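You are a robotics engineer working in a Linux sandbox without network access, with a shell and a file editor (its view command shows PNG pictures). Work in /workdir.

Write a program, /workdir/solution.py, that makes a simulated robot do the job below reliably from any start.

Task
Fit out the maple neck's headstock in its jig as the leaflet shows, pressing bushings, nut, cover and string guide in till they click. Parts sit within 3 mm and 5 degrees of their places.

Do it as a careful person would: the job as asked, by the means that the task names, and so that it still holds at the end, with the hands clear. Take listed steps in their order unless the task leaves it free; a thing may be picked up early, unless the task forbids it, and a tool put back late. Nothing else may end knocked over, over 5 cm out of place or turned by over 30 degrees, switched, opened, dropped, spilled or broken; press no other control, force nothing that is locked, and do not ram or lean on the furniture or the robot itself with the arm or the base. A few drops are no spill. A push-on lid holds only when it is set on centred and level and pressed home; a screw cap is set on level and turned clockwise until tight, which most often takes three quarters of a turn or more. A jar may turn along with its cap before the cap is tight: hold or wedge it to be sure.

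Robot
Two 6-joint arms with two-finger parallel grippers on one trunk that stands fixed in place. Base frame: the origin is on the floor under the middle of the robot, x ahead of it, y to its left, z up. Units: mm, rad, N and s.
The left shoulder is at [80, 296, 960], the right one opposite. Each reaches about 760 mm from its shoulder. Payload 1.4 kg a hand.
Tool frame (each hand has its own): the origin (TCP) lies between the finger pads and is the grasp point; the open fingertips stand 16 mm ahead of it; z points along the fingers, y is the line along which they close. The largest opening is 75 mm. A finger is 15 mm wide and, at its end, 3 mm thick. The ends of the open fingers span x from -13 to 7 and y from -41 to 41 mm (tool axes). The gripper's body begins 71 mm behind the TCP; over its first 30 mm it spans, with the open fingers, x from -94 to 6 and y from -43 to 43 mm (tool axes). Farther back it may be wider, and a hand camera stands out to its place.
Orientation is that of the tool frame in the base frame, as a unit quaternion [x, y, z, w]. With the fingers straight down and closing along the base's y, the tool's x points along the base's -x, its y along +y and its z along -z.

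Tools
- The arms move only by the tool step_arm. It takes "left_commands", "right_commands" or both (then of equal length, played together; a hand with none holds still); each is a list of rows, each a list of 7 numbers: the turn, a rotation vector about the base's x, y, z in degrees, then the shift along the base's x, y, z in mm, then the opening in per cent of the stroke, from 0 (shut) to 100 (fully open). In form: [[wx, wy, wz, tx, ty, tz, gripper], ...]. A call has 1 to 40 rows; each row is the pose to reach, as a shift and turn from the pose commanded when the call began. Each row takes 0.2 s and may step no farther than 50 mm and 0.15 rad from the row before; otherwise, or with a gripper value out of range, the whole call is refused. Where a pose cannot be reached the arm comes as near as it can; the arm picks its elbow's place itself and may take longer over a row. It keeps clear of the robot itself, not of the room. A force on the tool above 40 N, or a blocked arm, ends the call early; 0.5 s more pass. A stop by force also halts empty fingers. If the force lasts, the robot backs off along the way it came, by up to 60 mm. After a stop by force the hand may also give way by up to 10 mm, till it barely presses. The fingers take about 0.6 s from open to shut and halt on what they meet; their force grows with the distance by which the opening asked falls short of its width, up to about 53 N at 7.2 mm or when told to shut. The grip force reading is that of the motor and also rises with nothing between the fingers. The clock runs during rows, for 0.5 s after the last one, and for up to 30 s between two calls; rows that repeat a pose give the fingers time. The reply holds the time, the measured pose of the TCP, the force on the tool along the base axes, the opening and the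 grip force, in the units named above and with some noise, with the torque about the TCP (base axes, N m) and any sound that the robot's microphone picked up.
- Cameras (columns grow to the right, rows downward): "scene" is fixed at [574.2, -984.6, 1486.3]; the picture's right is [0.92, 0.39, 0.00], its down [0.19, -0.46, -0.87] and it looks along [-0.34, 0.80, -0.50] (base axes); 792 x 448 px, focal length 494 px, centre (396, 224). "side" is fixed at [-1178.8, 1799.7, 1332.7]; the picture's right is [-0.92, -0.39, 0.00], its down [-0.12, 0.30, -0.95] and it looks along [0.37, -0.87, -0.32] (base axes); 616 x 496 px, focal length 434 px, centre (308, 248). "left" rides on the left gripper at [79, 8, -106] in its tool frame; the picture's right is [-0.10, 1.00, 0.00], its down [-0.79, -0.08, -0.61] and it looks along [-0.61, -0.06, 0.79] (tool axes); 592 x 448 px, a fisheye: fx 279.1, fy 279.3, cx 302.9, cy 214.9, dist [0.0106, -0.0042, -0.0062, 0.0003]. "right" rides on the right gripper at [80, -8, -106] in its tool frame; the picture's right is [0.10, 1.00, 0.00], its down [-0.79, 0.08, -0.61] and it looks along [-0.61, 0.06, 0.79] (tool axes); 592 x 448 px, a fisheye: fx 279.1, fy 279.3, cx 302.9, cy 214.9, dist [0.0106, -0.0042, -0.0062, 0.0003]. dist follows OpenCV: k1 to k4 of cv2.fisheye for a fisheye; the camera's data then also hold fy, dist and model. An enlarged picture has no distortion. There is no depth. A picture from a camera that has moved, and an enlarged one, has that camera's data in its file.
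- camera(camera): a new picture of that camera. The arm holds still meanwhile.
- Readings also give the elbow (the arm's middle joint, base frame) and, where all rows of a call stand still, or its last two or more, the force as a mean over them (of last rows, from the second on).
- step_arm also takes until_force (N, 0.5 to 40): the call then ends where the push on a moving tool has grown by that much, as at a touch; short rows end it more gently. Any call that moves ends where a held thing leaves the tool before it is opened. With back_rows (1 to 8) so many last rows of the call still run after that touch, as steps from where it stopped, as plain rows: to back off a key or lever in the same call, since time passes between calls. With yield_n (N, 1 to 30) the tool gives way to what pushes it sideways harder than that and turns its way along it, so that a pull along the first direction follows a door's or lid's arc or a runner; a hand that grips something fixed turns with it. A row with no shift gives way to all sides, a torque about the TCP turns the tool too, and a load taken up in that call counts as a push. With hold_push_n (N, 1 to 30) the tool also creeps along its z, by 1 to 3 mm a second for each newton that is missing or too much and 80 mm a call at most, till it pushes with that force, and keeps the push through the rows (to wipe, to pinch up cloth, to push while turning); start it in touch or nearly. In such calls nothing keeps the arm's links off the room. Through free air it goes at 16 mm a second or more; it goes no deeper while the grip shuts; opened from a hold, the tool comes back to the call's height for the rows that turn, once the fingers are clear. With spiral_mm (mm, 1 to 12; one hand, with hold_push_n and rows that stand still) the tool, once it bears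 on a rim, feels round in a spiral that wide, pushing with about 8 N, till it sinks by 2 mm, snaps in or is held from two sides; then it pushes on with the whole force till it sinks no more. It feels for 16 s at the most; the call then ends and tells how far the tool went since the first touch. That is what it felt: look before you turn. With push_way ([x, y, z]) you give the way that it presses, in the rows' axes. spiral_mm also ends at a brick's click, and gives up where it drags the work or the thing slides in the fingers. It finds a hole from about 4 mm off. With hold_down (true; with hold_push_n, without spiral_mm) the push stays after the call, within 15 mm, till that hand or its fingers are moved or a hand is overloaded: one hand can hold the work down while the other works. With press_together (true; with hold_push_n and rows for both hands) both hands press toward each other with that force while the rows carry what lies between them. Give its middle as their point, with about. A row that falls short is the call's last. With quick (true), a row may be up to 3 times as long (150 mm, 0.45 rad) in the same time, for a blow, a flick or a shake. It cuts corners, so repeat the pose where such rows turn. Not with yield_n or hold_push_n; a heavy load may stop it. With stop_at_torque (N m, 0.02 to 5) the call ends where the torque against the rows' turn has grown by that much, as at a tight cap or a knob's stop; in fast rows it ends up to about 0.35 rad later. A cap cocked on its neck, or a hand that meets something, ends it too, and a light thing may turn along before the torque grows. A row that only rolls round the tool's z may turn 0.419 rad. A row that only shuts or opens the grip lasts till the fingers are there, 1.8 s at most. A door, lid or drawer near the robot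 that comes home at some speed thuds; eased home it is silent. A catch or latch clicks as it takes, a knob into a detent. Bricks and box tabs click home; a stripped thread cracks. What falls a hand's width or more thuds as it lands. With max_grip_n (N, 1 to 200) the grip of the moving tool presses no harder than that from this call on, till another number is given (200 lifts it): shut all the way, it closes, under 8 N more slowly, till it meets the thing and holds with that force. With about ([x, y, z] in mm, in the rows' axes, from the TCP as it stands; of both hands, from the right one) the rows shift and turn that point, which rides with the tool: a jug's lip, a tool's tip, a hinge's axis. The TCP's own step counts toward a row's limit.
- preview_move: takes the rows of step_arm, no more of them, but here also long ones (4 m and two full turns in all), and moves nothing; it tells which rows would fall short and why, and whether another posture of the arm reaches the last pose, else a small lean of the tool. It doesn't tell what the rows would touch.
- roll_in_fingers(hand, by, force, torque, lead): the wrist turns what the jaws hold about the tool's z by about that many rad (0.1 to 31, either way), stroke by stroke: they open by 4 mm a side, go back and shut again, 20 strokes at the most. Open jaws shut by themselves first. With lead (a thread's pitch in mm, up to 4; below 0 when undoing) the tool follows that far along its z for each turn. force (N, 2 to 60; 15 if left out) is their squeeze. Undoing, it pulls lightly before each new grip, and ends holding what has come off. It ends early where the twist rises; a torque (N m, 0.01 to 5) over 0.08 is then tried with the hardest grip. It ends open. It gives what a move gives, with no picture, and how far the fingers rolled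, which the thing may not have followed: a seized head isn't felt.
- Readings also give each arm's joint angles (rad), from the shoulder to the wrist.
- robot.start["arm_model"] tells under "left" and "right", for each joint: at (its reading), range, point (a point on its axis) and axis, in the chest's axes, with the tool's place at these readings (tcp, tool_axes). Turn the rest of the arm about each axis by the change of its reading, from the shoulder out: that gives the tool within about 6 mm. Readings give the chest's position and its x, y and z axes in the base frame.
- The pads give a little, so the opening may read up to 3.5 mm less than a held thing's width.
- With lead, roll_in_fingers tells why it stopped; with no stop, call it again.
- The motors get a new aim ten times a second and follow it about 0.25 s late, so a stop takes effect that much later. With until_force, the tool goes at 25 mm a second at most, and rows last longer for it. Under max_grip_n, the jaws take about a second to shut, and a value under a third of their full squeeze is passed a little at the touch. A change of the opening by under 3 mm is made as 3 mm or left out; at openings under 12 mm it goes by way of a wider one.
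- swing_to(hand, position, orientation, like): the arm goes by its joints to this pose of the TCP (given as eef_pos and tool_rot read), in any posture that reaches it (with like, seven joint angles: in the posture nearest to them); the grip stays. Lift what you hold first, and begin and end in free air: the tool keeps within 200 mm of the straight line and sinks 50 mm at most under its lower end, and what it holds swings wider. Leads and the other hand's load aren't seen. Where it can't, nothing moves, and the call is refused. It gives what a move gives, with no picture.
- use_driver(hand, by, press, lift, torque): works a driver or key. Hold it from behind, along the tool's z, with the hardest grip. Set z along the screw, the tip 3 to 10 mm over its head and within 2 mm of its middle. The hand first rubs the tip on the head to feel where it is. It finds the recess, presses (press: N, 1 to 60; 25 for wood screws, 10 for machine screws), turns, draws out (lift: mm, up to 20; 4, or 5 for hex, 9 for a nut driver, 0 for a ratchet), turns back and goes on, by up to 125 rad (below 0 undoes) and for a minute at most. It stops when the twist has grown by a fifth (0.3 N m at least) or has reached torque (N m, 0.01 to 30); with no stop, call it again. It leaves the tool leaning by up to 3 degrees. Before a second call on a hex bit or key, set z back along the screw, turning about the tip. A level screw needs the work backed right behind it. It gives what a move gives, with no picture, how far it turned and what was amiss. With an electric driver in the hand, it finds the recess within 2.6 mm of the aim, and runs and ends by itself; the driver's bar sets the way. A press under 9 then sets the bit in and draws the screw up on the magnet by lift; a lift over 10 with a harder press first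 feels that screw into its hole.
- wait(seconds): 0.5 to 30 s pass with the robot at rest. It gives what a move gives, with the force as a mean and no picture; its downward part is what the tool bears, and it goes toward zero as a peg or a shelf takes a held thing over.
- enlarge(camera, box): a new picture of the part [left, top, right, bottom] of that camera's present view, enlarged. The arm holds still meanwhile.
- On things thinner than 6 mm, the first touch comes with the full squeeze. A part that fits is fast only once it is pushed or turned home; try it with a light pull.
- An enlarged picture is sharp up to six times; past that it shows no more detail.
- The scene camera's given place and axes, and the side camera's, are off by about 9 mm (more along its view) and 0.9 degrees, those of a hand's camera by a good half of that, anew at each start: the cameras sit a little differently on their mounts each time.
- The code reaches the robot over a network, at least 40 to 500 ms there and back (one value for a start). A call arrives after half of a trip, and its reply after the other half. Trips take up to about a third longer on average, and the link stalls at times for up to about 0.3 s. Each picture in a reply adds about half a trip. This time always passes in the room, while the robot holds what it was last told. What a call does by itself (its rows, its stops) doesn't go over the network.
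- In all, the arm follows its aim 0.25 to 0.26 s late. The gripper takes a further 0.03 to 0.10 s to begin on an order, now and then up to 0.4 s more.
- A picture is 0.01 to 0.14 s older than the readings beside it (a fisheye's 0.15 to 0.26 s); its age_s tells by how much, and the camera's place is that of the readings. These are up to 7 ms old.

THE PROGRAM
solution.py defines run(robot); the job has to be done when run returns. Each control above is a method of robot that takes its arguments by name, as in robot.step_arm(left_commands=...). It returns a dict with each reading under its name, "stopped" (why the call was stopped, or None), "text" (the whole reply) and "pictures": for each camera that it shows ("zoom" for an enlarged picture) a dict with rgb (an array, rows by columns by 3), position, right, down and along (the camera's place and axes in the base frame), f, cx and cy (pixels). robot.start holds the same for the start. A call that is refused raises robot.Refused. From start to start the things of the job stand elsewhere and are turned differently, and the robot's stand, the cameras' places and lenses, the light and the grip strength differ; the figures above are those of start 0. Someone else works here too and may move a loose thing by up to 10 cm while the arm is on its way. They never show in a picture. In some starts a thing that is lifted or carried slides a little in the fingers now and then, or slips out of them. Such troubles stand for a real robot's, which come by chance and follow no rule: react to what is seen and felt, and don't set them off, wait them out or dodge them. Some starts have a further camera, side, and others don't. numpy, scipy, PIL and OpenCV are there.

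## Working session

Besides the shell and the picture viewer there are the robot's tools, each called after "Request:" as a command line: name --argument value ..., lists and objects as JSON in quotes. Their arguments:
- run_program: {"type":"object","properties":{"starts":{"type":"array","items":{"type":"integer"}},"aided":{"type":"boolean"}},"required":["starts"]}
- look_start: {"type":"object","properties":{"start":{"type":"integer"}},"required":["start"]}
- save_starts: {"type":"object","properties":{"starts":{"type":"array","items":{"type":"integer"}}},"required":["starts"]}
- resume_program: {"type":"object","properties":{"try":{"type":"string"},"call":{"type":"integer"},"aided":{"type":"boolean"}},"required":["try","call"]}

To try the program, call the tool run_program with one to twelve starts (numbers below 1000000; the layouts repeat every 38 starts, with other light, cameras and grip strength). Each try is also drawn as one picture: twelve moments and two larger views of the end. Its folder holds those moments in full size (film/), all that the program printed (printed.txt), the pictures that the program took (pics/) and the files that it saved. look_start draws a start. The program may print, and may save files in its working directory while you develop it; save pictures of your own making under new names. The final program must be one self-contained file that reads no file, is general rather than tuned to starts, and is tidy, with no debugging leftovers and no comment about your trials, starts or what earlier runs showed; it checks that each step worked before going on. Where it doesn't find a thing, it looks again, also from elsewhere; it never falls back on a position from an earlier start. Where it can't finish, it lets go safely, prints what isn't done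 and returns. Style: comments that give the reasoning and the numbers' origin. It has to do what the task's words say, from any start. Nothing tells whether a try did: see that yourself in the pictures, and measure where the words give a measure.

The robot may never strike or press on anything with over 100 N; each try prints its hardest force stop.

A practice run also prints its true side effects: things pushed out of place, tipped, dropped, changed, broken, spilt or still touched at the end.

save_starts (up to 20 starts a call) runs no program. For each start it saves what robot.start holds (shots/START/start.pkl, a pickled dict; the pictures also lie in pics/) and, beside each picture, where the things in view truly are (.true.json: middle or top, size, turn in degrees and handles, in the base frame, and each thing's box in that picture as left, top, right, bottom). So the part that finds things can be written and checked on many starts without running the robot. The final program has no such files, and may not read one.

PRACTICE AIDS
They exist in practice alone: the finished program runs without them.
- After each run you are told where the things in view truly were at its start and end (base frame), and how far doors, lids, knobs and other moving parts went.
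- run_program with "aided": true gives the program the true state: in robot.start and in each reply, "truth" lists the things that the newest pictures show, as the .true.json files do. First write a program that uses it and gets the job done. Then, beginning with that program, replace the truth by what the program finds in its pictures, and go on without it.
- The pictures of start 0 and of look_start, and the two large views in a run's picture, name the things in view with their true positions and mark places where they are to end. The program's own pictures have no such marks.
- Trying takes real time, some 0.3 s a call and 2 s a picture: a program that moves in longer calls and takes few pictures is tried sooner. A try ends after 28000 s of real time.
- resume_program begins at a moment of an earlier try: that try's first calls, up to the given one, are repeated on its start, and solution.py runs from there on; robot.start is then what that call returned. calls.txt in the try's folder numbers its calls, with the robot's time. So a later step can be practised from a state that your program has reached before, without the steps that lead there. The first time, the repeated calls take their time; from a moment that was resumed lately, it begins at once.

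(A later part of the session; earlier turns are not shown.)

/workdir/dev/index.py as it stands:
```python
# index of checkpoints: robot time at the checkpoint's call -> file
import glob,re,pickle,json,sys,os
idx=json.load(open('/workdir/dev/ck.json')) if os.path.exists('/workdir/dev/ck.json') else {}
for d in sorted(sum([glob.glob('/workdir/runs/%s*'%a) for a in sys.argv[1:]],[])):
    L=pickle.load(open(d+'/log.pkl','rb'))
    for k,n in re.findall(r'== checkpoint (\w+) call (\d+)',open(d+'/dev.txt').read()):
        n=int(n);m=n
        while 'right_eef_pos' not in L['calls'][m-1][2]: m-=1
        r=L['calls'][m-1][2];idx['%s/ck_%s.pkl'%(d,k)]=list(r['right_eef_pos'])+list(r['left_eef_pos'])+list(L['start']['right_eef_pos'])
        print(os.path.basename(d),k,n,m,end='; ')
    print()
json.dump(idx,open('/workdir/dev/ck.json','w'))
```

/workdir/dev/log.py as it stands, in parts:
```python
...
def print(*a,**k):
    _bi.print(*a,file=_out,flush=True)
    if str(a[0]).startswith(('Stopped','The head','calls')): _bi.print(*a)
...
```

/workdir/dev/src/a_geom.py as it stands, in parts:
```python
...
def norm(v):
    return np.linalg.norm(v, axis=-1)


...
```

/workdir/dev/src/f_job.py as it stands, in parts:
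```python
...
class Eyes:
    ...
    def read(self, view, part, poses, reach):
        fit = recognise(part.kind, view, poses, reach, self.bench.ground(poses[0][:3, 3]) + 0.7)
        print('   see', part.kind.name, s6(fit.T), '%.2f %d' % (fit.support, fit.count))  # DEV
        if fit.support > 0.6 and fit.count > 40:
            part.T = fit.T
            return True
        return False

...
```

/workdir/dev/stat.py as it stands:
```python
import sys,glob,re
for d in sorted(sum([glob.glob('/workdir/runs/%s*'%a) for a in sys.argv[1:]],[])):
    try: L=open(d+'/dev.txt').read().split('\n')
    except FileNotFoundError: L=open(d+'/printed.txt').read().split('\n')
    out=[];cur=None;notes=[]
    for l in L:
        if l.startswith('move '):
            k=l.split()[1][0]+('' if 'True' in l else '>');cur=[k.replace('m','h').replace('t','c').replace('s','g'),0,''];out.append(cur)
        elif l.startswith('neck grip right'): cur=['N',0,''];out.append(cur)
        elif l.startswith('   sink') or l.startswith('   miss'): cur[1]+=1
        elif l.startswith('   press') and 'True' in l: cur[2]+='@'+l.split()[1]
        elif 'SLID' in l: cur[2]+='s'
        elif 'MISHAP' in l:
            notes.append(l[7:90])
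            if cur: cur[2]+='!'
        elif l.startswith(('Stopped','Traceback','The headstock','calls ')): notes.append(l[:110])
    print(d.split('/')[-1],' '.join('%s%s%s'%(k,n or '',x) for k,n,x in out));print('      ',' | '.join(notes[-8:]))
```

Request:
run_program --starts '[0,2,3,6,9,10,13,14,17,18]' --aided true

```text
start 0: the program ran to its end; ended at 38 s after 17 calls; force stops 0; side effects: none; picture: runs/042_start0/film.png
truly, at the start (base frame, mm): fretted maple neck middle [406.0, 137.0, 753.0], turned -90.0 degrees; gold machine head middle [500.0, 94.0, 760.0], turned -75.0 degrees; gold machine head middle [508.0, 4.0, 760.0], turned -113.0 degrees; gold machine head middle [575.0, -28.0, 760.0], turned 179.0 degrees; gold machine head middle [534.0, -140.0, 760.0], turned -105.0 degrees; gold machine head middle [704.0, -242.0, 760.0], turned -175.0 degrees; gold machine head middle [530.0, -186.0, 760.0], turned 97.0 degrees; gold bushing middle [537.0, 444.0, 757.0], turned -85.0 degrees; gold bushing middle [525.0, 413.0, 757.0], turned -90.0 degrees; gold bushing middle [525.0, 376.0, 757.0], turned -90.0 degrees; gold bushing middle [535.0, 343.0, 757.0], turned -84.0 degrees; gold bushing middle [523.0, 311.0, 757.0], turned -77.0 degrees; gold bushing middle [514.0, 262.0, 757.0], turned -92.0 degrees; truss rod cover middle [525.0, 215.0, 753.0], turned -90.0 degrees; silver string guide middle [525.0, 173.0, 753.0], turned -90.0 degrees; white string nut middle [525.0, 137.0, 757.0], turned -90.0 degrees
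truly, at the end (base frame, mm): fretted maple neck middle [406.0, 137.0, 753.0], turned -90.0 degrees; gold machine head middle [500.0, 94.0, 760.0], turned -75.0 degrees; gold machine head middle [508.0, 4.0, 760.0], turned -113.0 degrees; gold machine head middle [575.0, -28.0, 760.0], turned 179.0 degrees; gold machine head middle [534.0, -140.0, 760.0], turned -105.0 degrees; gold machine head middle [704.0, -242.0, 760.0], turned -175.0 degrees; gold machine head middle [530.0, -186.0, 760.0], turned 97.0 degrees; gold bushing middle [537.0, 444.0, 757.0], turned -85.0 degrees; gold bushing middle [525.0, 413.0, 757.0], turned -90.0 degrees; gold bushing middle [525.0, 376.0, 757.0], turned -90.0 degrees; gold bushing middle [535.0, 343.0, 757.0], turned -84.0 degrees; gold bushing middle [523.0, 311.0, 757.0], turned -77.0 degrees; gold bushing middle [514.0, 262.0, 757.0], turned -92.0 degrees; truss rod cover middle [525.0, 215.0, 753.0], turned -90.0 degrees; silver string guide middle [525.0, 173.0, 753.0], turned -90.0 degrees; white string nut middle [525.0, 137.0, 757.0], turned -90.0 degrees
Stopped: the right arm cannot reach [ 398. -101.  839.]. Not done: finding the things, the machine heads, the neck, the bushings, the nut, the truss rod cover, the string guide
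calls 17 pics 7 real 21 s cpu 3 s

start 2: the program ran to its end; ended at 804 s after 476 calls; force stops 0; side effects: none; picture: runs/042_start2/film.png
truly, at the start (base frame, mm): fretted maple neck middle [417.0, -57.0, 753.0], turned -92.0 degrees; gold machine head middle [565.0, 137.0, 760.0], turned 175.0 degrees; gold machine head middle [543.0, -101.0, 760.0], turned 167.0 degrees; gold machine head middle [512.0, -13.0, 760.0], turned -131.0 degrees; gold machine head middle [555.0, -394.0, 760.0], turned -144.0 degrees; gold machine head middle [543.0, -184.0, 760.0], turned 16.0 degrees; gold machine head middle [536.0, -269.0, 760.0], turned 109.0 degrees; gold bushing middle [511.0, 359.0, 757.0], turned -85.0 degrees; gold bushing middle [531.0, 308.0, 757.0], turned -77.0 degrees; gold bushing middle [526.0, 269.0, 757.0], turned -88.0 degrees; gold bushing middle [525.0, 239.0, 757.0], turned -90.0 degrees; gold bushing middle [535.0, 207.0, 757.0], turned -81.0 degrees; gold bushing middle [528.0, 157.0, 757.0], turned -87.0 degrees; truss rod cover middle [525.0, 115.0, 753.0], turned -90.0 degrees; silver string guide middle [525.0, 73.0, 753.0], turned -90.0 degrees; white string nut middle [525.0, 37.0, 757.0], turned -90.0 degrees
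truly, at the end (base frame, mm): fretted maple neck middle [539.0, -77.0, 766.0], turned -108.0 degrees; gold machine head middle [552.0, -305.0, 749.0], turned 109.0 degrees; gold machine head middle [545.0, -272.0, 749.0], turned 112.0 degrees; gold machine head middle [659.0, -253.0, 777.0], turned -90.0 degrees; gold machine head middle [504.0, -296.0, 760.0], turned -118.0 degrees; gold machine head middle [659.0, -291.0, 777.0], turned -90.0 degrees; gold machine head middle [549.0, -233.0, 749.0], turned 100.0 degrees; gold bushing middle [493.0, -290.0, 766.0], turned 161.0 degrees; gold bushing middle [531.0, 308.0, 757.0], turned -77.0 degrees; gold bushing middle [526.0, 269.0, 757.0], turned -88.0 degrees; gold bushing middle [525.0, 239.0, 757.0], turned -90.0 degrees; gold bushing middle [535.0, 207.0, 757.0], turned -81.0 degrees; gold bushing middle [528.0, 157.0, 757.0], turned -87.0 degrees; truss rod cover middle [525.0, 115.0, 753.0], turned -90.0 degrees; silver string guide middle [525.0, 73.0, 753.0], turned -90.0 degrees; white string nut middle [507.0, 42.0, 757.0], turned -85.0 degrees
Stopped: a move was stopped: stopped in row 11 (right hand): the held thing left the tool; the commanded pose is now the measured one. Not done: the bushings, the nut, the truss rod cover, the string guide
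calls 476 pics 176 real 483 s cpu 77 s

start 3: the program ran to its end; ended at 589 s after 319 calls; force stops 1, the hardest at 40 N; side effects: none; picture: runs/042_start3/film.png
truly, at the start (base frame, mm): fretted maple neck middle [415.0, 17.0, 753.0], turned -91.0 degrees; gold machine head middle [540.0, -34.0, 760.0], turned -6.0 degrees; gold machine head middle [502.0, -92.0, 760.0], turned -88.0 degrees; gold machine head middle [507.0, -156.0, 760.0], turned -99.0 degrees; gold machine head middle [531.0, -198.0, 760.0], turned -89.0 degrees; gold machine head middle [550.0, -254.0, 760.0], turned -53.0 degrees; gold machine head middle [515.0, -380.0, 760.0], turned 90.0 degrees; gold bushing middle [512.0, 362.0, 757.0], turned -92.0 degrees; gold bushing middle [523.0, 326.0, 757.0], turned -98.0 degrees; gold bushing middle [530.0, 295.0, 757.0], turned -95.0 degrees; gold bushing middle [525.0, 239.0, 757.0], turned -89.0 degrees; gold bushing middle [514.0, 202.0, 757.0], turned -96.0 degrees; gold bushing middle [533.0, 168.0, 757.0], turned -83.0 degrees; truss rod cover middle [525.0, 115.0, 753.0], turned -90.0 degrees; silver string guide middle [525.0, 73.0, 753.0], turned -90.0 degrees; white string nut middle [525.0, 37.0, 757.0], turned -90.0 degrees
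truly, at the end (base frame, mm): fretted maple neck middle [636.0, 2.0, 800.0], turned -88.0 degrees; gold machine head middle [591.0, -291.0, 777.0], turned 90.0 degrees; gold machine head middle [659.0, -253.0, 777.0], turned -90.0 degrees; gold machine head middle [659.0, -291.0, 777.0], turned -90.0 degrees; gold machine head middle [675.0, -209.0, 781.0], turned -64.0 degrees; gold machine head middle [591.0, -253.0, 777.0], turned 90.0 degrees; gold machine head middle [591.0, -215.0, 777.0], turned 90.0 degrees; gold bushing middle [512.0, 362.0, 757.0], turned -92.0 degrees; gold bushing middle [523.0, 326.0, 757.0], turned -98.0 degrees; gold bushing middle [530.0, 295.0, 757.0], turned -95.0 degrees; gold bushing middle [525.0, 239.0, 757.0], turned -89.0 degrees; gold bushing middle [695.0, -206.0, 775.0], turned -5.0 degrees; gold bushing middle [533.0, 168.0, 757.0], turned -83.0 degrees; truss rod cover middle [525.0, 115.0, 753.0], turned -90.0 degrees; silver string guide middle [525.0, 73.0, 753.0], turned -90.0 degrees; white string nut middle [525.0, 37.0, 757.0], turned -90.0 degrees
Stopped: a move was stopped: stopped in row 9 (right hand): the force on the tool passed its limit at 40 N (the readings are from after the stop); the commanded pose is now the measured one. Not done: the bushings, the nut, the truss rod cover, the string guide
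calls 319 pics 86 real 329 s cpu 38 s

start 6: the program ran to its end; ended at 360 s after 182 calls; force stops 0; side effects: none; picture: runs/042_start6/film.png
truly, at the start (base frame, mm): fretted maple neck middle [424.0, -28.0, 753.0], turned -93.0 degrees; gold machine head middle [522.0, 28.0, 760.0], turned 149.0 degrees; gold machine head middle [536.0, -42.0, 760.0], turned -130.0 degrees; gold machine head middle [535.0, -105.0, 760.0], turned -87.0 degrees; gold machine head middle [522.0, -143.0, 760.0], turned -82.0 degrees; gold machine head middle [605.0, -316.0, 760.0], turned -76.0 degrees; gold machine head middle [535.0, -246.0, 760.0], turned 132.0 degrees; gold bushing middle [517.0, 399.0, 757.0], turned -92.0 degrees; gold bushing middle [511.0, 366.0, 757.0], turned -92.0 degrees; gold bushing middle [532.0, 325.0, 757.0], turned -93.0 degrees; gold bushing middle [525.0, 289.0, 757.0], turned -90.0 degrees; gold bushing middle [525.0, 252.0, 757.0], turned -90.0 degrees; gold bushing middle [513.0, 219.0, 757.0], turned -86.0 degrees; truss rod cover middle [525.0, 165.0, 753.0], turned -90.0 degrees; white string nut middle [525.0, 87.0, 757.0], turned -90.0 degrees
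truly, at the end (base frame, mm): fretted maple neck middle [424.0, -28.0, 753.0], turned -93.0 degrees; gold machine head middle [591.0, -203.0, 777.0], turned 90.0 degrees; gold machine head middle [536.0, -42.0, 760.0], turned -130.0 degrees; gold machine head middle [659.0, -203.0, 777.0], turned -90.0 degrees; gold machine head middle [659.0, -165.0, 777.0], turned -90.0 degrees; gold machine head middle [659.0, -241.0, 777.0], turned -90.0 degrees; gold machine head middle [591.0, -165.0, 777.0], turned 90.0 degrees; gold bushing middle [517.0, 399.0, 757.0], turned -92.0 degrees; gold bushing middle [511.0, 366.0, 757.0], turned -92.0 degrees; gold bushing middle [532.0, 325.0, 757.0], turned -93.0 degrees; gold bushing middle [525.0, 289.0, 757.0], turned -90.0 degrees; gold bushing middle [525.0, 252.0, 757.0], turned -90.0 degrees; gold bushing middle [513.0, 219.0, 757.0], turned -86.0 degrees; truss rod cover middle [525.0, 165.0, 753.0], turned -90.0 degrees; silver string guide middle [525.0, 123.0, 753.0], turned -90.0 degrees; white string nut middle [525.0, 87.0, 757.0], turned -90.0 degrees
Stopped: the right arm cannot reach [ 506. -313.  788.]. Not done: the machine heads, the neck, the bushings, the nut, the truss rod cover, the string guide
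calls 182 pics 59 real 201 s cpu 24 s

start 9: the program ran to its end; ended at 97 s after 52 calls; force stops 0; side effects: none; picture: runs/042_start9/film.png
truly, at the start (base frame, mm): fretted maple neck middle [277.0, 29.0, 753.0], turned -88.0 degrees; gold machine head middle [418.0, -6.0, 760.0], turned -169.0 degrees; gold machine head middle [376.0, -95.0, 760.0], turned -123.0 degrees; gold machine head middle [293.0, -360.0, 760.0], turned 155.0 degrees; gold machine head middle [377.0, -235.0, 760.0], turned -93.0 degrees; gold machine head middle [411.0, -396.0, 760.0], turned -70.0 degrees; gold machine head middle [385.0, -335.0, 760.0], turned 15.0 degrees; gold bushing middle [383.0, 350.0, 757.0], turned -97.0 degrees; gold bushing middle [361.0, 309.0, 757.0], turned -91.0 degrees; gold bushing middle [375.0, 276.0, 757.0], turned -90.0 degrees; gold bushing middle [367.0, 234.0, 757.0], turned -86.0 degrees; gold bushing middle [367.0, 200.0, 757.0], turned -91.0 degrees; gold bushing middle [375.0, 165.0, 757.0], turned -90.0 degrees; truss rod cover middle [375.0, 115.0, 753.0], turned -90.0 degrees; silver string guide middle [375.0, 73.0, 753.0], turned -90.0 degrees; white string nut middle [375.0, 37.0, 757.0], turned -90.0 degrees
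truly, at the end (base frame, mm): fretted maple neck middle [277.0, 29.0, 753.0], turned -88.0 degrees; gold machine head middle [418.0, -6.0, 760.0], turned -169.0 degrees; gold machine head middle [376.0, -95.0, 760.0], turned -123.0 degrees; gold machine head middle [293.0, -360.0, 760.0], turned 155.0 degrees; gold machine head middle [377.0, -235.0, 760.0], turned -93.0 degrees; gold machine head middle [411.0, -396.0, 760.0], turned -70.0 degrees; gold machine head middle [385.0, -335.0, 760.0], turned 15.0 degrees; gold bushing middle [383.0, 350.0, 757.0], turned -97.0 degrees; gold bushing middle [361.0, 309.0, 757.0], turned -91.0 degrees; gold bushing middle [375.0, 276.0, 757.0], turned -90.0 degrees; gold bushing middle [367.0, 234.0, 757.0], turned -86.0 degrees; gold bushing middle [367.0, 200.0, 757.0], turned -91.0 degrees; gold bushing middle [375.0, 165.0, 757.0], turned -90.0 degrees; truss rod cover middle [375.0, 115.0, 753.0], turned -90.0 degrees; silver string guide middle [375.0, 73.0, 753.0], turned -90.0 degrees; white string nut middle [375.0, 37.0, 757.0], turned -90.0 degrees
Stopped: step_arm was refused: row 9 steps farther than a row can; nothing moved. Not done: finding the things, the machine heads, the neck, the bushings, the nut, the truss rod cover, the string guide
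calls 52 pics 23 real 62 s cpu 8 s

start 10: the program ran to its end; ended at 1447 s after 794 calls; force stops 0; side effects: none; picture: runs/042_start10/film.png
truly, at the start (base frame, mm): fretted maple neck middle [378.0, -29.0, 753.0], turned -91.0 degrees; gold machine head middle [512.0, 14.0, 760.0], turned -173.0 degrees; gold machine head middle [463.0, 9.0, 760.0], turned 148.0 degrees; gold machine head middle [480.0, -121.0, 760.0], turned -121.0 degrees; gold machine head middle [479.0, -189.0, 760.0], turned 140.0 degrees; gold machine head middle [465.0, -55.0, 760.0], turned 98.0 degrees; gold machine head middle [601.0, -330.0, 760.0], turned -103.0 degrees; gold bushing middle [475.0, 414.0, 757.0], turned -94.0 degrees; gold bushing middle [488.0, 381.0, 757.0], turned -86.0 degrees; gold bushing middle [472.0, 339.0, 757.0], turned -87.0 degrees; gold bushing middle [483.0, 301.0, 757.0], turned -82.0 degrees; gold bushing middle [469.0, 257.0, 757.0], turned -84.0 degrees; gold bushing middle [486.0, 220.0, 757.0], turned -89.0 degrees; truss rod cover middle [475.0, 165.0, 753.0], turned -90.0 degrees; silver string guide middle [475.0, 123.0, 753.0], turned -90.0 degrees; white string nut middle [475.0, 87.0, 757.0], turned -90.0 degrees
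truly, at the end (base frame, mm): fretted maple neck middle [575.0, 52.0, 784.0], turned -90.0 degrees; gold machine head middle [541.0, -241.0, 777.0], turned 90.0 degrees; gold machine head middle [541.0, -203.0, 777.0], turned 90.0 degrees; gold machine head middle [609.0, -203.0, 777.0], turned -90.0 degrees; gold machine head middle [609.0, -241.0, 777.0], turned -90.0 degrees; gold machine head middle [541.0, -165.0, 777.0], turned 90.0 degrees; gold machine head middle [609.0, -165.0, 777.0], turned -90.0 degrees; gold bushing middle [554.0, -165.0, 783.0], turned 118.0 degrees; gold bushing middle [596.0, -165.0, 783.0], turned -174.0 degrees; gold bushing middle [554.0, -203.0, 783.0], turned -88.0 degrees; gold bushing middle [596.0, -241.0, 783.0], turned 142.0 degrees; gold bushing middle [554.0, -241.0, 783.0], turned -71.0 degrees; gold bushing middle [596.0, -203.0, 783.0], turned 163.0 degrees; truss rod cover middle [575.0, -127.0, 783.0], turned -90.0 degrees; silver string guide middle [575.0, -184.0, 786.0], turned -120.0 degrees; white string nut middle [575.0, -88.0, 797.0], turned -90.0 degrees
The headstock is fitted out.
calls 794 pics 147 real 798 s cpu 80 s

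start 13: the program crashed; ended at 414 s after 209 calls; force stops 1, the hardest at 40 N; side effects: hs neck is still touched; picture: runs/042_start13/film.png
truly, at the start (base frame, mm): fretted maple neck middle [414.0, -51.0, 753.0], turned -89.0 degrees; gold machine head middle [527.0, -97.0, 760.0], turned 174.0 degrees; gold machine head middle [500.0, -150.0, 760.0], turned -94.0 degrees; gold machine head middle [562.0, -196.0, 763.0], turned -47.0 degrees; gold machine head middle [500.0, -240.0, 760.0], turned 26.0 degrees; gold machine head middle [529.0, -347.0, 760.0], turned -31.0 degrees; gold machine head middle [446.0, -434.0, 760.0], turned 117.0 degrees; gold bushing middle [516.0, 293.0, 757.0], turned -89.0 degrees; gold bushing middle [525.0, 263.0, 757.0], turned -90.0 degrees; gold bushing middle [533.0, 227.0, 757.0], turned -98.0 degrees; gold bushing middle [525.0, 189.0, 757.0], turned -90.0 degrees; gold bushing middle [525.0, 152.0, 757.0], turned -90.0 degrees; gold bushing middle [538.0, 111.0, 757.0], turned -93.0 degrees; truss rod cover middle [525.0, 65.0, 753.0], turned -90.0 degrees; silver string guide middle [525.0, 23.0, 753.0], turned -90.0 degrees; white string nut middle [525.0, -13.0, 757.0], turned -90.0 degrees
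truly, at the end (base frame, mm): fretted maple neck middle [610.0, -48.0, 819.0], turned -88.0 degrees; gold machine head middle [591.0, -303.0, 777.0], turned 90.0 degrees; gold machine head middle [659.0, -265.0, 777.0], turned -90.0 degrees; gold machine head middle [659.0, -341.0, 777.0], turned -91.0 degrees; gold machine head middle [591.0, -341.0, 777.0], turned 90.0 degrees; gold machine head middle [659.0, -303.0, 777.0], turned -90.0 degrees; gold machine head middle [591.0, -265.0, 777.0], turned 90.0 degrees; gold bushing middle [516.0, 293.0, 757.0], turned -89.0 degrees; gold bushing middle [525.0, 263.0, 757.0], turned -90.0 degrees; gold bushing middle [533.0, 227.0, 757.0], turned -98.0 degrees; gold bushing middle [525.0, 189.0, 757.0], turned -90.0 degrees; gold bushing middle [538.0, 111.0, 757.0], turned -93.0 degrees; truss rod cover middle [525.0, 65.0, 753.0], turned -90.0 degrees; silver string guide middle [525.0, 23.0, 753.0], turned -90.0 degrees; white string nut middle [525.0, -13.0, 757.0], turned -90.0 degrees; leaflet middle [877.0, -71.0, 873.0], turned -99.0 degrees
calls 209 pics 72 real 225 s cpu 25 s
Traceback (most recent call last):
  File "solution.py", line 1836, in lower_neck
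    T = carrier.run()
  File "solution.py", line 1750, in run
    self.set_heel()
    ~~~~~~~~~~~~~^^
  File "solution.py", line 1683, in set_heel
    self.bring([self.over(self.HIGH, 26, 10, aside, 8)] * 2 + [self.over(self.HIGH, 8, 10, aside, 8)], 8)
    ~~~~~~~~~~^^^^^^^^^^^^^^^^^^^^^^^^^^^^^^^^^^^^^^^^^^^^^^^^^^^^^^^^^^^^^^^^^^^^^^^^^^^^^^^^^^^^^^^^^^^
  File "solution.py", line 1671, in bring
    run_arms({arm: arm.aims(arm.through(poses[1:] + poses[-1:] * 2)) for arm, poses in plans.items()})
    ~~~~~~~~^^^^^^^^^^^^^^^^^^^^^^^^^^^^^^^^^^^^^^^^^^^^^^^^^^^^^^^^^^^^^^^^^^^^^^^^^^^^^^^^^^^^^^^^^^
  File "solution.py", line 1925, in run_arms
    try: return _run_arms(plans,**k)
                ~~~~~~~~~^^^^^^^^^^^
  File "solution.py", line 812, in run_arms
    raise Failure(f"a move was stopped: {reply['stopped']}")
<run_path>.Failure: a move was stopped: stopped in row 7 (left hand): the force on the tool passed its limit at 40 N (the readings are from after the stop); the commanded pose is now the measured one

During handling of the above exception, another exception occurred:

Traceback (most recent call last):
  File "solution.py", line 1947, in run
    try: _run(rec)
         ~~~~^^^^^
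  File "solution.py", line 1879, in run
    steps[0][1]()
    ~~~~~~~~~~~^^
  File "solution.py", line 1839, in lower_neck
    carrier.retreat()
    ~~~~~~~~~~~~~~~^^
  File "solution.py", line 1766, in retreat
    self.take(T)
    ~~~~~~~~~^^^
  File "solution.py", line 1653, in take
    run_arms({arm: [arm.q_aim] for arm in free})
    ~~~~~~~~^^^^^^^^^^^^^^^^^^^^^^^^^^^^^^^^^^^^
  File "solution.py", line 1925, in run_arms
    try: return _run_arms(plans,**k)
                ~~~~~~~~~^^^^^^^^^^^
  File "solution.py", line 805, in run_arms
    reply = arm.call('step_arm', **commands)
            ^^^
UnboundLocalError: cannot access local variable 'arm' where it is not associated with a value

start 14: the program ran to its end; ended at 686 s after 330 calls; force stops 0; side effects: none; picture: runs/042_start14/film.png
truly, at the start (base frame, mm): fretted maple neck middle [434.0, 33.0, 753.0], turned -91.0 degrees; gold machine head middle [524.0, -58.0, 760.0], turned -109.0 degrees; gold machine head middle [554.0, -156.0, 760.0], turned -178.0 degrees; gold machine head middle [536.0, -5.0, 760.0], turned -80.0 degrees; gold machine head middle [527.0, -208.0, 760.0], turned 96.0 degrees; gold machine head middle [512.0, -323.0, 760.0], turned -154.0 degrees; gold machine head middle [435.0, -392.0, 760.0], turned -151.0 degrees; gold bushing middle [518.0, 356.0, 757.0], turned -76.0 degrees; gold bushing middle [525.0, 313.0, 757.0], turned -88.0 degrees; gold bushing middle [529.0, 283.0, 757.0], turned -99.0 degrees; gold bushing middle [535.0, 246.0, 757.0], turned -90.0 degrees; gold bushing middle [525.0, 202.0, 757.0], turned -90.0 degrees; gold bushing middle [517.0, 159.0, 757.0], turned -74.0 degrees; truss rod cover middle [525.0, 115.0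, 753.0], turned -90.0 degrees; silver string guide middle [525.0, 73.0, 753.0], turned -90.0 degrees; white string nut middle [525.0, 37.0, 757.0], turned -90.0 degrees
truly, at the end (base frame, mm): fretted maple neck middle [517.0, 22.0, 777.0], turned -115.0 degrees; gold machine head middle [659.0, -291.0, 777.0], turned -90.0 degrees; gold machine head middle [552.0, -239.0, 749.0], turned 68.0 degrees; gold machine head middle [458.0, -184.0, 763.0], turned -91.0 degrees; gold machine head middle [547.0, -199.0, 749.0], turned 72.0 degrees; gold machine head middle [573.0, -288.0, 768.0], turned 77.0 degrees; gold machine head middle [659.0, -253.0, 777.0], turned -90.0 degrees; gold bushing middle [518.0, 356.0, 757.0], turned -76.0 degrees; gold bushing middle [525.0, 313.0, 757.0], turned -88.0 degrees; gold bushing middle [529.0, 283.0, 757.0], turned -99.0 degrees; gold bushing middle [535.0, 246.0, 757.0], turned -90.0 degrees; gold bushing middle [525.0, 202.0, 757.0], turned -90.0 degrees; gold bushing middle [444.0, -183.0, 769.0], turned -96.0 degrees; truss rod cover middle [525.0, 115.0, 753.0], turned -90.0 degrees; white string nut middle [525.0, 37.0, 757.0], turned -90.0 degrees; black lead middle [440.0, -495.0, 743.0]
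Stopped: the bushing is not in the fingers. Not done: the bushings, the nut, the truss rod cover, the string guide
calls 330 pics 88 real 373 s cpu 34 s

start 17: the program ran to its end; ended at 842 s after 384 calls; force stops 0; side effects: none; picture: runs/042_start17/film.png
truly, at the start (base frame, mm): fretted maple neck middle [433.0, -63.0, 753.0], turned -90.0 degrees; gold machine head middle [532.0, -236.0, 760.0], turned -67.0 degrees; gold machine head middle [528.0, -143.0, 760.0], turned 123.0 degrees; gold machine head middle [370.0, -122.0, 760.0], turned -177.0 degrees; gold machine head middle [448.0, -451.0, 760.0], turned -64.0 degrees; gold machine head middle [664.0, -429.0, 760.0], turned -55.0 degrees; gold machine head middle [551.0, -362.0, 760.0], turned 125.0 degrees; gold bushing middle [518.0, 301.0, 757.0], turned -88.0 degrees; gold bushing middle [523.0, 270.0, 757.0], turned -88.0 degrees; gold bushing middle [513.0, 239.0, 757.0], turned -82.0 degrees; gold bushing middle [537.0, 201.0, 757.0], turned -92.0 degrees; gold bushing middle [525.0, 152.0, 757.0], turned -90.0 degrees; gold bushing middle [512.0, 108.0, 757.0], turned -93.0 degrees; truss rod cover middle [525.0, 65.0, 753.0], turned -90.0 degrees; silver string guide middle [525.0, 23.0, 753.0], turned -90.0 degrees; white string nut middle [525.0, -13.0, 757.0], turned -90.0 degrees
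truly, at the end (base frame, mm): fretted maple neck middle [622.0, -53.0, 790.0], turned -91.0 degrees; gold machine head middle [654.0, -273.0, 782.0], turned -97.0 degrees; gold machine head middle [587.0, -268.0, 777.0], turned 90.0 degrees; gold machine head middle [587.0, -344.0, 777.0], turned 91.0 degrees; gold machine head middle [653.0, -305.0, 782.0], turned -65.0 degrees; gold machine head middle [668.0, -342.0, 776.0], turned -91.0 degrees; gold machine head middle [587.0, -306.0, 777.0], turned 90.0 degrees; gold bushing middle [518.0, 301.0, 757.0], turned -88.0 degrees; gold bushing middle [523.0, 270.0, 757.0], turned -88.0 degrees; gold bushing middle [641.0, -309.0, 797.0], turned -155.0 degrees; gold bushing middle [537.0, 201.0, 757.0], turned -92.0 degrees; gold bushing middle [525.0, 152.0, 757.0], turned -90.0 degrees; gold bushing middle [641.0, -271.0, 795.0], turned -122.0 degrees; truss rod cover middle [525.0, 65.0, 753.0], turned -90.0 degrees; silver string guide middle [525.0, 23.0, 753.0], turned -90.0 degrees; white string nut middle [525.0, -13.0, 757.0], turned -90.0 degrees
Stopped: a move was stopped: stopped in row 8 (right hand): the held thing left the tool; the commanded pose is now the measured one. Not done: the bushings, the nut, the truss rod cover, the string guide
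calls 384 pics 92 real 425 s cpu 44 s

start 18: the program crashed; ended at 202 s after 146 calls; force stops 0; side effects: none; picture: runs/042_start18/film.png
truly, at the start (base frame, mm): fretted maple neck middle [382.0, -55.0, 753.0], turned -88.0 degrees; gold machine head middle [526.0, -150.0, 764.0], turned -157.0 degrees; gold machine head middle [468.0, -126.0, 760.0], turned -103.0 degrees; gold machine head middle [522.0, 105.0, 760.0], turned -2.0 degrees; gold machine head middle [474.0, -236.0, 760.0], turned 32.0 degrees; gold machine head middle [501.0, -379.0, 760.0], turned -7.0 degrees; gold machine head middle [368.0, -440.0, 760.0], turned 102.0 degrees; gold bushing middle [464.0, 295.0, 757.0], turned -82.0 degrees; gold bushing middle [467.0, 263.0, 757.0], turned -81.0 degrees; gold bushing middle [468.0, 232.0, 757.0], turned -88.0 degrees; gold bushing middle [468.0, 185.0, 757.0], turned -85.0 degrees; gold bushing middle [463.0, 146.0, 757.0], turned -93.0 degrees; gold bushing middle [467.0, 103.0, 757.0], turned -98.0 degrees; truss rod cover middle [475.0, 65.0, 753.0], turned -90.0 degrees; silver string guide middle [475.0, 23.0, 753.0], turned -90.0 degrees; white string nut middle [475.0, -13.0, 757.0], turned -90.0 degrees
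truly, at the end (base frame, mm): fretted maple neck middle [382.0, -55.0, 753.0], turned -88.0 degrees; gold machine head middle [526.0, -150.0, 764.0], turned -157.0 degrees; gold machine head middle [468.0, -126.0, 760.0], turned -103.0 degrees; gold machine head middle [522.0, 105.0, 760.0], turned -2.0 degrees; gold machine head middle [474.0, -236.0, 760.0], turned 32.0 degrees; gold machine head middle [501.0, -379.0, 760.0], turned -7.0 degrees; gold machine head middle [368.0, -440.0, 760.0], turned 102.0 degrees; gold bushing middle [464.0, 295.0, 757.0], turned -82.0 degrees; gold bushing middle [467.0, 263.0, 757.0], turned -81.0 degrees; gold bushing middle [468.0, 232.0, 757.0], turned -88.0 degrees; gold bushing middle [468.0, 185.0, 757.0], turned -85.0 degrees; gold bushing middle [463.0, 146.0, 757.0], turned -93.0 degrees; gold bushing middle [467.0, 103.0, 757.0], turned -98.0 degrees; truss rod cover middle [475.0, 65.0, 753.0], turned -90.0 degrees; silver string guide middle [475.0, 23.0, 753.0], turned -90.0 degrees; white string nut middle [475.0, -13.0, 757.0], turned -90.0 degrees
calls 146 pics 106 real 185 s cpu 43 s
Traceback (most recent call last):
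  File "solution.py", line 1947, in run
    try: _run(rec)
         ~~~~^^^^^
  File "solution.py", line 1879, in run
    steps[0][1]()
    ~~~~~~~~~~~^^
  File "solution.py", line 1865, in <lambda>
    return [('finding the things', lambda: (self.calibrate(), self.survey())),
                                                              ~~~~~~~~~~~^^
  File "solution.py", line 1272, in survey
    self.hunt(HEADS, carry(bench.jig.T, (-100, 40, 0)))
    ~~~~~~~~~^^^^^^^^^^^^^^^^^^^^^^^^^^^^^^^^^^^^^^^^^^
  File "solution.py", line 1261, in hunt
    self.scan(arm, np.r_[centre[:2], BENCH], kind)
    ~~~~~~~~~^^^^^^^^^^^^^^^^^^^^^^^^^^^^^^^^^^^^^
  File "solution.py", line 1252, in scan
    self.examine(arm, self.lost(kind)[0], turned(T, place, [0] if kind.round else range(0, 360, 10)), 20)
    ~~~~~~~~~~~~^^^^^^^^^^^^^^^^^^^^^^^^^^^^^^^^^^^^^^^^^^^^^^^^^^^^^^^^^^^^^^^^^^^^^^^^^^^^^^^^^^^^^^^^^
  File "solution.py", line 1227, in examine
    return self.read(view, part, poses, reach)
           ~~~~~~~~~^^^^^^^^^^^^^^^^^^^^^^^^^^
  File "solution.py", line 1230, in read
    fit = recognise(part.kind, view, poses, reach, self.bench.ground(poses[0][:3, 3]) + 0.7)
  File "solution.py", line 1010, in recognise
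    guess, _ = search(kind.shape, view, poses, reach, 0.6, floor)
               ~~~~~~^^^^^^^^^^^^^^^^^^^^^^^^^^^^^^^^^^^^^^^^^^^^
  File "solution.py", line 417, in search
    x, y = np.meshgrid(*(np.arange(a - pad, a + n + pad) * grain for a, n in zip(low, size)), indexing='ij')
           ~~~~~~~~~~~^^^^^^^^^^^^^^^^^^^^^^^^^^^^^^^^^^^^^^^^^^^^^^^^^^^^^^^^^^^^^^^^^^^^^^^^^^^^^^^^^^^^^^
numpy._core._exceptions._ArrayMemoryError: Unable to allocate 2.88 TiB for an array with shape (1003062, 395003) and data type float64
```

```bash
cd /workdir; python3 dev/index.py 042 >/dev/null; python3 dev/stat.py 042 | grep -v "^   " | cut -c1-160; for s in 2 3 14 17; do echo == $s; awk '/checkpoint 3/{f=1} f' runs/042_start$s/dev.txt | grep -v "^   see\|^   land [0-9]\|^   base\|^scan" | head -24 | cut -c1-130; done
```

```text
042_start0 
042_start10 h1 h1 h1 h1 h1 h1 N5 b> b2@17 b> b2@17 b> b3@21 b> b1@21 b> b2@17 b> b1@21 n1@13 c> c2s@13 g2@9
042_start13 h1 h1 h1 h1 h1 h1 N!
042_start14 h1 h1 h1 h1 h2s h1 N2 b1! b1! b!
042_start17 h1 h1 h1 h1 h2ss h1 N4 b1@21 b> b1! b!
042_start18 
042_start2 h1 h1 h1 h1 h5ss h> h1 N2 b> b1! b!
042_start3 h1 h1 h1 h1 h1 h1 N3 b> b1! b!
042_start6 h1 h1 h1 h1s h1 h!
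042_start9 
== 2
== checkpoint 3 call 408
move bushing [497.37 372.43 751.91  -0.01   0.01   1.88] cost 2.41 left [407.47   1.79 739.52   0.     0.   -30.  ] False tilt 5
   grip [-0.62  0.05 -0.13] 13.0
   held [ 1.24 -0.34  0.04 -0.54  0.02 -0.  ] 0.97 113
move bushing [407.89   2.23 739.52   0.     0.   -30.  ] cost 1.19 right [ 649.92 -198.04  778.79    0.07   -0.19  -88.21] True ti
   grip [ 1.07 -0.26  0.47] 13.0
   held [-0.23 -1.38  0.11  0.1   0.28  0.  ] 0.96 135
   post [-0.32  0.37 -0.  ] 0.96 114
   land   [1.85 0.35 2.2 ] [ 0.07 11.98 -0.06]
   touch  [ 2.5   0.02 -0.98] [-0.12 11.84 -0.24]
   slide  [-0.67 -0.26 -1.62] [-0.12 12.21  0.08]
   right  [ -1.08  -2.27 -12.22] [-0.82  0.41 -0.25]
   sink   [ -0.12  -2.06 -12.33] [-0.42  0.24  0.11]
   thread [-0.28 -1.91  1.08 -0.7  -0.08  0.12]
   thread [-0.01 -2.16  0.91 -0.45 -0.36  0.11]
   line [-0.08 -0.5   0.03 -0.05  0.22 -0.11] 0.99 136
   press 9 [-3.28  0.55 -2.69] False
   press 13 [-4.18  0.37 -3.87] False
   #459 heard: snap | stops so far: 1 | stopped in row 4 (right hand): the arm was blocked (hand on something outside); the comman
MISHAP a move was stopped: stopped in row 4 (right hand): the arm was blocked (hand on something outside); the commanded pose is n
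   #461 stops so far: 1
   #462 stops so far: 1
   #463 stops so far: 1
move bushing [ 646.76 -197.81  780.77   -0.03    0.01    1.79] cost 3.30 right [ 649.92 -198.04  778.79   -0.03   -0.18  -28.21] T
== 3
== checkpoint 3 call 249
move bushing [502.   203.75 751.84   0.01   0.02   0.44] cost 2.05 left [398.62  -6.31 739.4    0.     0.   -45.  ] False tilt 5
   grip [0.18 0.02 0.38] 13.0
   held [ 1.29 -0.04 -0.01 -0.12  2.29 -0.  ] 0.94 108
move bushing [399.34  -7.1  739.4    0.     0.   -45.  ] cost 0.85 right [ 635.7  -211.94  778.72    0.07   -0.05  -74.65] True ti
   grip [-0.1 -0.2 -0.2] 13.0
   held [-0.1   0.58  0.37 -1.26  0.11 -0.  ] 1.00 126
   post [-0.09 -0.14  0.  ] 0.99 116
   land   [-1.64  0.99  1.56] [  0.19 -12.22  -0.19]
   touch  [-1.98 -0.09 -2.58] [ -0.11 -12.12  -0.32]
   slide  [-0.25 -0.23 -2.41] [  0.1  -12.04   0.23]
   right  [ 1.29  0.41 -3.62] [ 0.25 -0.39  0.14]
   sink   [ -0.89   0.59 -11.05] [-0.1   0.26  0.14]
   thread [ 0.17  0.48  1.36  0.11  0.19 -0.2 ]
   thread [-0.14  0.59  0.55  0.25  0.14 -0.  ]
   line [-0.19  0.34 -0.19 -0.12  0.11  0.09] 0.93 124
   press 9 [-0.4   0.99 -3.6 ] False
   press 13 [-1.06  0.73 -5.48] False
   press 17 [-2.5   0.07 -7.83] False
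   #302 heard: snap | stops so far: 1 | stopped in row 4 (right hand): the arm was blocked (hand on something outside); the comman
MISHAP a move was stopped: stopped in row 4 (right hand): the arm was blocked (hand on something outside); the commanded pose is n
   #304 stops so far: 1
   #305 stops so far: 1
   #306 stops so far: 1
== 14
== checkpoint 3 call 242
move bushing [515.13 145.93 751.85  -0.01  -0.03  -1.07] cost 1.60 right [ 637.91 -230.42  778.46   -0.08   -0.04  -31.04] True ti
   grip [-0.76  0.33  2.08] 12.8
   held [-0.89 -1.21  0.4  -0.94 -0.17  0.  ] 0.98 127
   post [-0.34 -0.21  0.  ] 0.99 113
   land   [ 2.07 -0.43  3.27] [-0.37 12.39 -0.34]
   touch  [ 1.34 -0.8  -1.61] [-0.27 12.38 -0.57]
   slide  [-1.54  0.1  -5.58] [-0.34 12.1  -0.03]
   right  [ -2.17  -0.82 -10.  ] [-0.31  0.69 -0.12]
   sink   [ -1.62  -1.61 -12.08] [-0.71  0.12 -0.22]
   thread [-1.81 -1.59  0.89 -0.64  0.61  0.19]
   thread [-1.75 -1.47 -0.79 -0.31  0.72  0.17]
   line [-1.82 -0.04 -0.12  0.02  0.09  0.  ] 0.99 130
   press 9 [-0.12 -0.3  -3.74] False
   press 13 [-1.35 -0.79 -6.3 ] False
   #278 stops so far: 1 | stopped in row 4 (right hand): the arm was blocked (hand on something outside); the commanded pose is no
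MISHAP a move was stopped: stopped in row 4 (right hand): the arm was blocked (hand on something outside); the commanded pose is n
   #280 stops so far: 1
   #281 stops so far: 1
   #282 stops so far: 1
move bushing [ 634.69 -230.55  780.45   -0.     -0.02   -1.05] cost 2.88 right [ 637.91 -230.42  778.46   -0.08   -0.01   13.96] T
   #284 stops so far: 1
   #286 stops so far: 1
   #287 stops so far: 1
== 17
== checkpoint 3 call 257
move bushing [505.8  108.77 751.89  -0.02  -0.03   0.09] cost 1.20 right [ 638.49 -263.9   778.16   -0.06   -0.03  -29.78] True ti
   grip [ 0.61  0.28 -1.26] 12.8
   held [ 1.99  1.48 -0.15  7.96 -1.83 -0.  ] 0.82 119
   post [-0.35 -0.2  -0.01] 0.97 115
   land   [-0.67 -0.18  1.55] [  0.17 -12.28  -0.08]
   touch  [ 0.71  0.63 -1.91] [  0.23 -12.32  -0.19]
   slide  [ 2.58 -0.56 -1.56] [ -0.29 -12.33   0.12]
   right  [ 2.04  1.79 -9.42] [ 0.43 -0.01  0.  ]
   sink   [  1.78   1.54 -10.07] [ 0.19 -0.1   0.05]
   thread [ 1.97  1.17  8.84  0.45 -0.42  0.07]
   thread [ 3.34  1.58  6.2   0.55 -0.81  0.28]
   thread [ 1.31  2.6   6.07  0.71 -0.13 -0.18]
   thread [ 4.52 -1.82  5.4  -0.05 -0.75 -0.28]
   thread [ 0.88  3.93  4.87  0.66 -0.16  0.04]
   thread [ 1.71  1.41  1.39  0.43 -0.34 -0.15]
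   line [ 0.13  0.79 -0.05 -0.08  0.1  -0.08] 0.89 124
   press 9 [-1.98  0.42 -3.04] False
   press 13 [-2.54  0.31 -4.9 ] False
   press 17 [-3.42  0.31 -6.96] False
   #303 heard: snap
   press 21 [ -5.77   0.12 -10.5 ] True
   line [ 0.3   0.13  0.01 -0.03  0.14 -0.03] 1.00 121
   seated bushing [-0.31 -0.17 -0.07  0.44  0.5  -0.  ] 1.00 50
```

```bash
cd /workdir; cat > /tmp/t2.py <<'EOF'
exec(open('/workdir/dev/lib.py').read())
for d in ['042_start2','042_start3','042_start14','042_start17','042_start10','036_start4']:
    L=pickle.load(open('runs/%s/log.pkl'%d,'rb'));k=0
    for r in L['notes']:
        if r['kind']=='run' and 'press' in r['who'] and r['who'][1]=='push':
            n=r['n']
            while L['calls'][n-1][0]!='step_arm': n-=1
            c=L['calls'][n-1][2];dq=r['aims'][-1]-r['q']
            dx=r['J']@dq
            if c['stopped'] or (norm(dx[:3])>62 and k<5):
                k+=not c['stopped']
                print(d[-7:],n,'STOP' if c['stopped'] else '    ','dq',dq,'dx %.0f rot %.2f'%(norm(dx[:3]),norm(dx[3:])),'F',c['right_contact_force'],'elbow %.2f'%r['q'][2],'snap' if c.get('heard') else '')
                if c['stopped'] and d=='042_start14' and n==278: print(c['text'][-420:])
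EOF
python3 /tmp/t2.py | cut -c1-420
```

```text
_start2 457      dq [ 0.    0.09  0.02  0.08 -0.02  0.01] dx 77 rot 0.19 F [-5.5, -1.5, 11.4] elbow 0.93 
_start2 458      dq [ 0.    0.11  0.05  0.11 -0.03  0.01] dx 108 rot 0.27 F [0.8, 0.2, 17.0] elbow 0.94 
_start2 459 STOP dq [ 0.01  0.14  0.08  0.16 -0.05  0.01] dx 148 rot 0.39 F [2.6, 1.1, 0.5] elbow 0.94 snap
_start3 299      dq [0.   0.08 0.05 0.07 0.01 0.  ] dx 77 rot 0.19 F [-2.9, -0.9, 10.6] elbow 1.03 
_start3 300      dq [0.   0.11 0.06 0.1  0.01 0.01] dx 108 rot 0.27 F [-1.9, -1.0, 15.6] elbow 1.03 
_start3 301      dq [0.   0.13 0.08 0.13 0.01 0.  ] dx 136 rot 0.34 F [-2.2, -1.6, 21.5] elbow 1.03 
_start3 302 STOP dq [0.01 0.18 0.1  0.18 0.01 0.01] dx 179 rot 0.45 F [-0.4, -0.6, 2.8] elbow 1.03 snap
start14 276      dq [0.   0.08 0.04 0.1  0.01 0.01] dx 86 rot 0.22 F [-3.0, -1.3, 11.4] elbow 1.35 
start14 277      dq [0.   0.11 0.06 0.14 0.02 0.01] dx 121 rot 0.31 F [0.6, -1.1, 16.0] elbow 1.35 
start14 278 STOP dq [ 0.01  0.15  0.07  0.23  0.03 -0.  ] dx 169 rot 0.45 F [-1.1, -1.2, 2.0] elbow 1.36 
_force: 0.0
right_joint angles: [0.117, 0.894, 0.0, 1.365, 0.103, 1.454, -0.063]
right_elbow: [284.0, -274.1, 1125.8]
right joints allow a turn about the tool's z of: [2.094, -1.92]
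chest position: [-0.0, -0.2, 960.1]
chest axes: [[1.0, 0.0, 0.0], [0.0, 1.0, 0.0], [0.0, 0.0, 1.0]]
stops so far: 1
stopped in row 4 (right hand): the arm was blocked (hand on something outside); the commanded pose is now the measured one
start14 312      dq [0.   0.08 0.04 0.06 0.01 0.  ] dx 72 rot 0.18 F [-12.2, -2.4, 9.5] elbow 0.91 
start14 313      dq [0.   0.11 0.06 0.09 0.01 0.  ] dx 102 rot 0.25 F [-1.9, -0.3, 15.7] elbow 0.91 
start14 314      dq [0.   0.14 0.07 0.12 0.01 0.01] dx 130 rot 0.32 F [1.2, -1.4, 19.9] elbow 0.92 
start14 315 STOP dq [0.01 0.18 0.09 0.16 0.01 0.01] dx 171 rot 0.43 F [-5.7, -0.8, 0.0] elbow 0.92 snap
start17 300      dq [ 0.    0.07  0.05  0.05 -0.    0.  ] dx 72 rot 0.17 F [0.0, -1.0, 10.7] elbow 0.93 
start17 301      dq [ 0.    0.1   0.07  0.08 -0.01  0.01] dx 101 rot 0.25 F [-5.9, -0.5, 14.7] elbow 0.93 
start17 302      dq [ 0.    0.13  0.08  0.11 -0.01  0.01] dx 127 rot 0.32 F [0.5, 0.5, 20.1] elbow 0.92 
start17 303      dq [ 0.    0.16  0.09  0.13 -0.01  0.01] dx 152 rot 0.38 F [-6.7, -1.5, 23.8] elbow 0.92 snap
start17 364      dq [ 0.    0.08  0.04  0.07 -0.    0.  ] dx 76 rot 0.19 F [-3.4, -0.4, 10.4] elbow 1.07 
start17 367 STOP dq [ 0.    0.18  0.09  0.18 -0.01  0.01] dx 174 rot 0.45 F [-0.4, 0.9, 1.8] elbow 1.08 snap
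start10 308      dq [ 0.    0.11  0.04  0.05 -0.    0.01] dx 81 rot 0.19 F [-1.4, -1.2, 15.6] elbow 0.91 
start10 309      dq [ 0.    0.13  0.07  0.05 -0.    0.01] dx 102 rot 0.24 F [-9.8, -3.5, 18.4] elbow 0.92 snap
start10 371      dq [ 0.    0.1   0.05  0.04 -0.    0.01] dx 78 rot 0.18 F [-9.7, -1.9, 14.9] elbow 0.98 
start10 372      dq [ 0.    0.12  0.08  0.04 -0.    0.01] dx 99 rot 0.23 F [-2.2, -0.7, 18.8] elbow 0.97 
start10 384      dq [ 0.    0.1   0.05  0.04 -0.    0.01] dx 80 rot 0.19 F [2.4, 0.0, 15.4] elbow 0.99 
_start4 552      dq [0.   0.1  0.05 0.04 0.02 0.01] dx 81 rot 0.19 F [-7.6, -2.0, 14.5] elbow 0.85 
_start4 553      dq [0.   0.13 0.06 0.06 0.02 0.  ] dx 103 rot 0.25 F [3.5, 0.3, 20.0] elbow 0.87 snap
_start4 612      dq [0.   0.09 0.05 0.04 0.   0.  ] dx 73 rot 0.18 F [5.9, 1.5, 14.8] elbow 0.78 
_start4 613      dq [0.   0.12 0.05 0.06 0.   0.  ] dx 92 rot 0.23 F [-7.1, -1.4, 17.7] elbow 0.81 
_start4 614      dq [0.   0.14 0.07 0.07 0.   0.01] dx 113 rot 0.28 F [-0.5, -0.9, 22.3] elbow 0.84 snap
_start4 885 STOP dq [ 0.01  0.23  0.12  0.19 -0.06  0.01] dx 211 rot 0.54 F [-3.2, -1.9, 3.2] elbow 1.17 
```

```bash
cd /workdir; cat > /tmp/t2.py <<'EOF'
exec(open('/workdir/dev/lib.py').read())
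rows=[]
for d in sorted(glob.glob('runs/0[34]*/log.pkl')):
    L=pickle.load(open(d,'rb'))
    for r in L['notes']:
        if r['kind']=='run' and 'J' in r:
            n=r['n'];m=n
            while L['calls'][n-1][0]!='step_arm' and n>m-3: n-=1
            c=L['calls'][n-1][2]
            if 'stopped' not in c: continue
            dq=r['aims'][-1]-r['q'];dx=r['J']@dq
            if norm(dx[3:])>0.30 and r['who'][1]=='push' and (not c['stopped'] or 'blocked' in c['stopped']):
                rows.append((norm(dx[3:]),'%s %d %s dq %s dx %.0f rot %.2f %s'%(d[5:16],n,'STOP' if c['stopped'] else '    ',dq[1:5],norm(dx[:3]),norm(dx[3:]),'snap' if c.get('heard') else '')))
for _,s in sorted(rows)[-22:]: print(s)
EOF
python3 /tmp/t2.py | cut -c1-120
```

```text
035_start11 389      dq [0.14 0.08 0.11 0.  ] dx 118 rot 0.32 
042_start14 314      dq [0.14 0.07 0.12 0.01] dx 130 rot 0.32 
034_start5/ 53      dq [ 0.14  0.08  0.11 -0.02] dx 114 rot 0.33 
035_start11 390      dq [ 0.11  0.09  0.12 -0.02] dx 116 rot 0.33 
035_start11 331      dq [0.15 0.07 0.11 0.04] dx 120 rot 0.33 
035_start11 439      dq [0.12 0.07 0.14 0.02] dx 115 rot 0.34 
042_start17 366      dq [0.13 0.08 0.13 0.  ] dx 135 rot 0.34 
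042_start3/ 301      dq [0.13 0.08 0.13 0.01] dx 136 rot 0.34 
035_start11 440      dq [0.13 0.07 0.16 0.01] dx 119 rot 0.36 
034_start5/ 198      dq [ 0.15  0.08  0.13 -0.02] dx 132 rot 0.36 
036_start4/ 883      dq [ 0.15  0.08  0.13 -0.03] dx 141 rot 0.37 
036_start1/ 358      dq [ 0.14  0.09  0.14 -0.02] dx 141 rot 0.37 snap
042_start17 303      dq [ 0.16  0.09  0.13 -0.01] dx 152 rot 0.38 snap
034_start5/ 54      dq [ 0.16  0.1   0.13 -0.02] dx 135 rot 0.38 
042_start2/ 459 STOP dq [ 0.14  0.08  0.16 -0.05] dx 148 rot 0.39 snap
042_start14 315 STOP dq [0.18 0.09 0.16 0.01] dx 171 rot 0.43 snap
036_start4/ 884      dq [ 0.17  0.1   0.15 -0.03] dx 163 rot 0.43 
034_start5/ 199      dq [ 0.17  0.1   0.16 -0.03] dx 156 rot 0.43 
042_start17 367 STOP dq [ 0.18  0.09  0.18 -0.01] dx 174 rot 0.45 snap
042_start14 278 STOP dq [0.15 0.07 0.23 0.03] dx 169 rot 0.45 
042_start3/ 302 STOP dq [0.18 0.1  0.18 0.01] dx 179 rot 0.45 snap
036_start4/ 885 STOP dq [ 0.23  0.12  0.19 -0.06] dx 211 rot 0.54 
```

```bash
cd /workdir; cat > solution.py <<'EOF'
import numpy as np
def run(robot):
    p0=np.array(robot.start['right_eef_pos']);g=8.5/0.75
    for f in (12,18,24,30):
        r=robot.step_arm(right_commands=[[0,0,0,0,0,0,g]]*12,hold_push_n=f,push_way=[0.15,0,-1])
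        print(f,r['time_s'],np.round(np.array(r['right_eef_pos'])-p0,1),r['right_contact_force'],r['right_joint angles'],r.get('heard'),r['stopped'])
        if r.get('heard'): print(r['text'][-200:])
EOF
```

```text
(no output)
```

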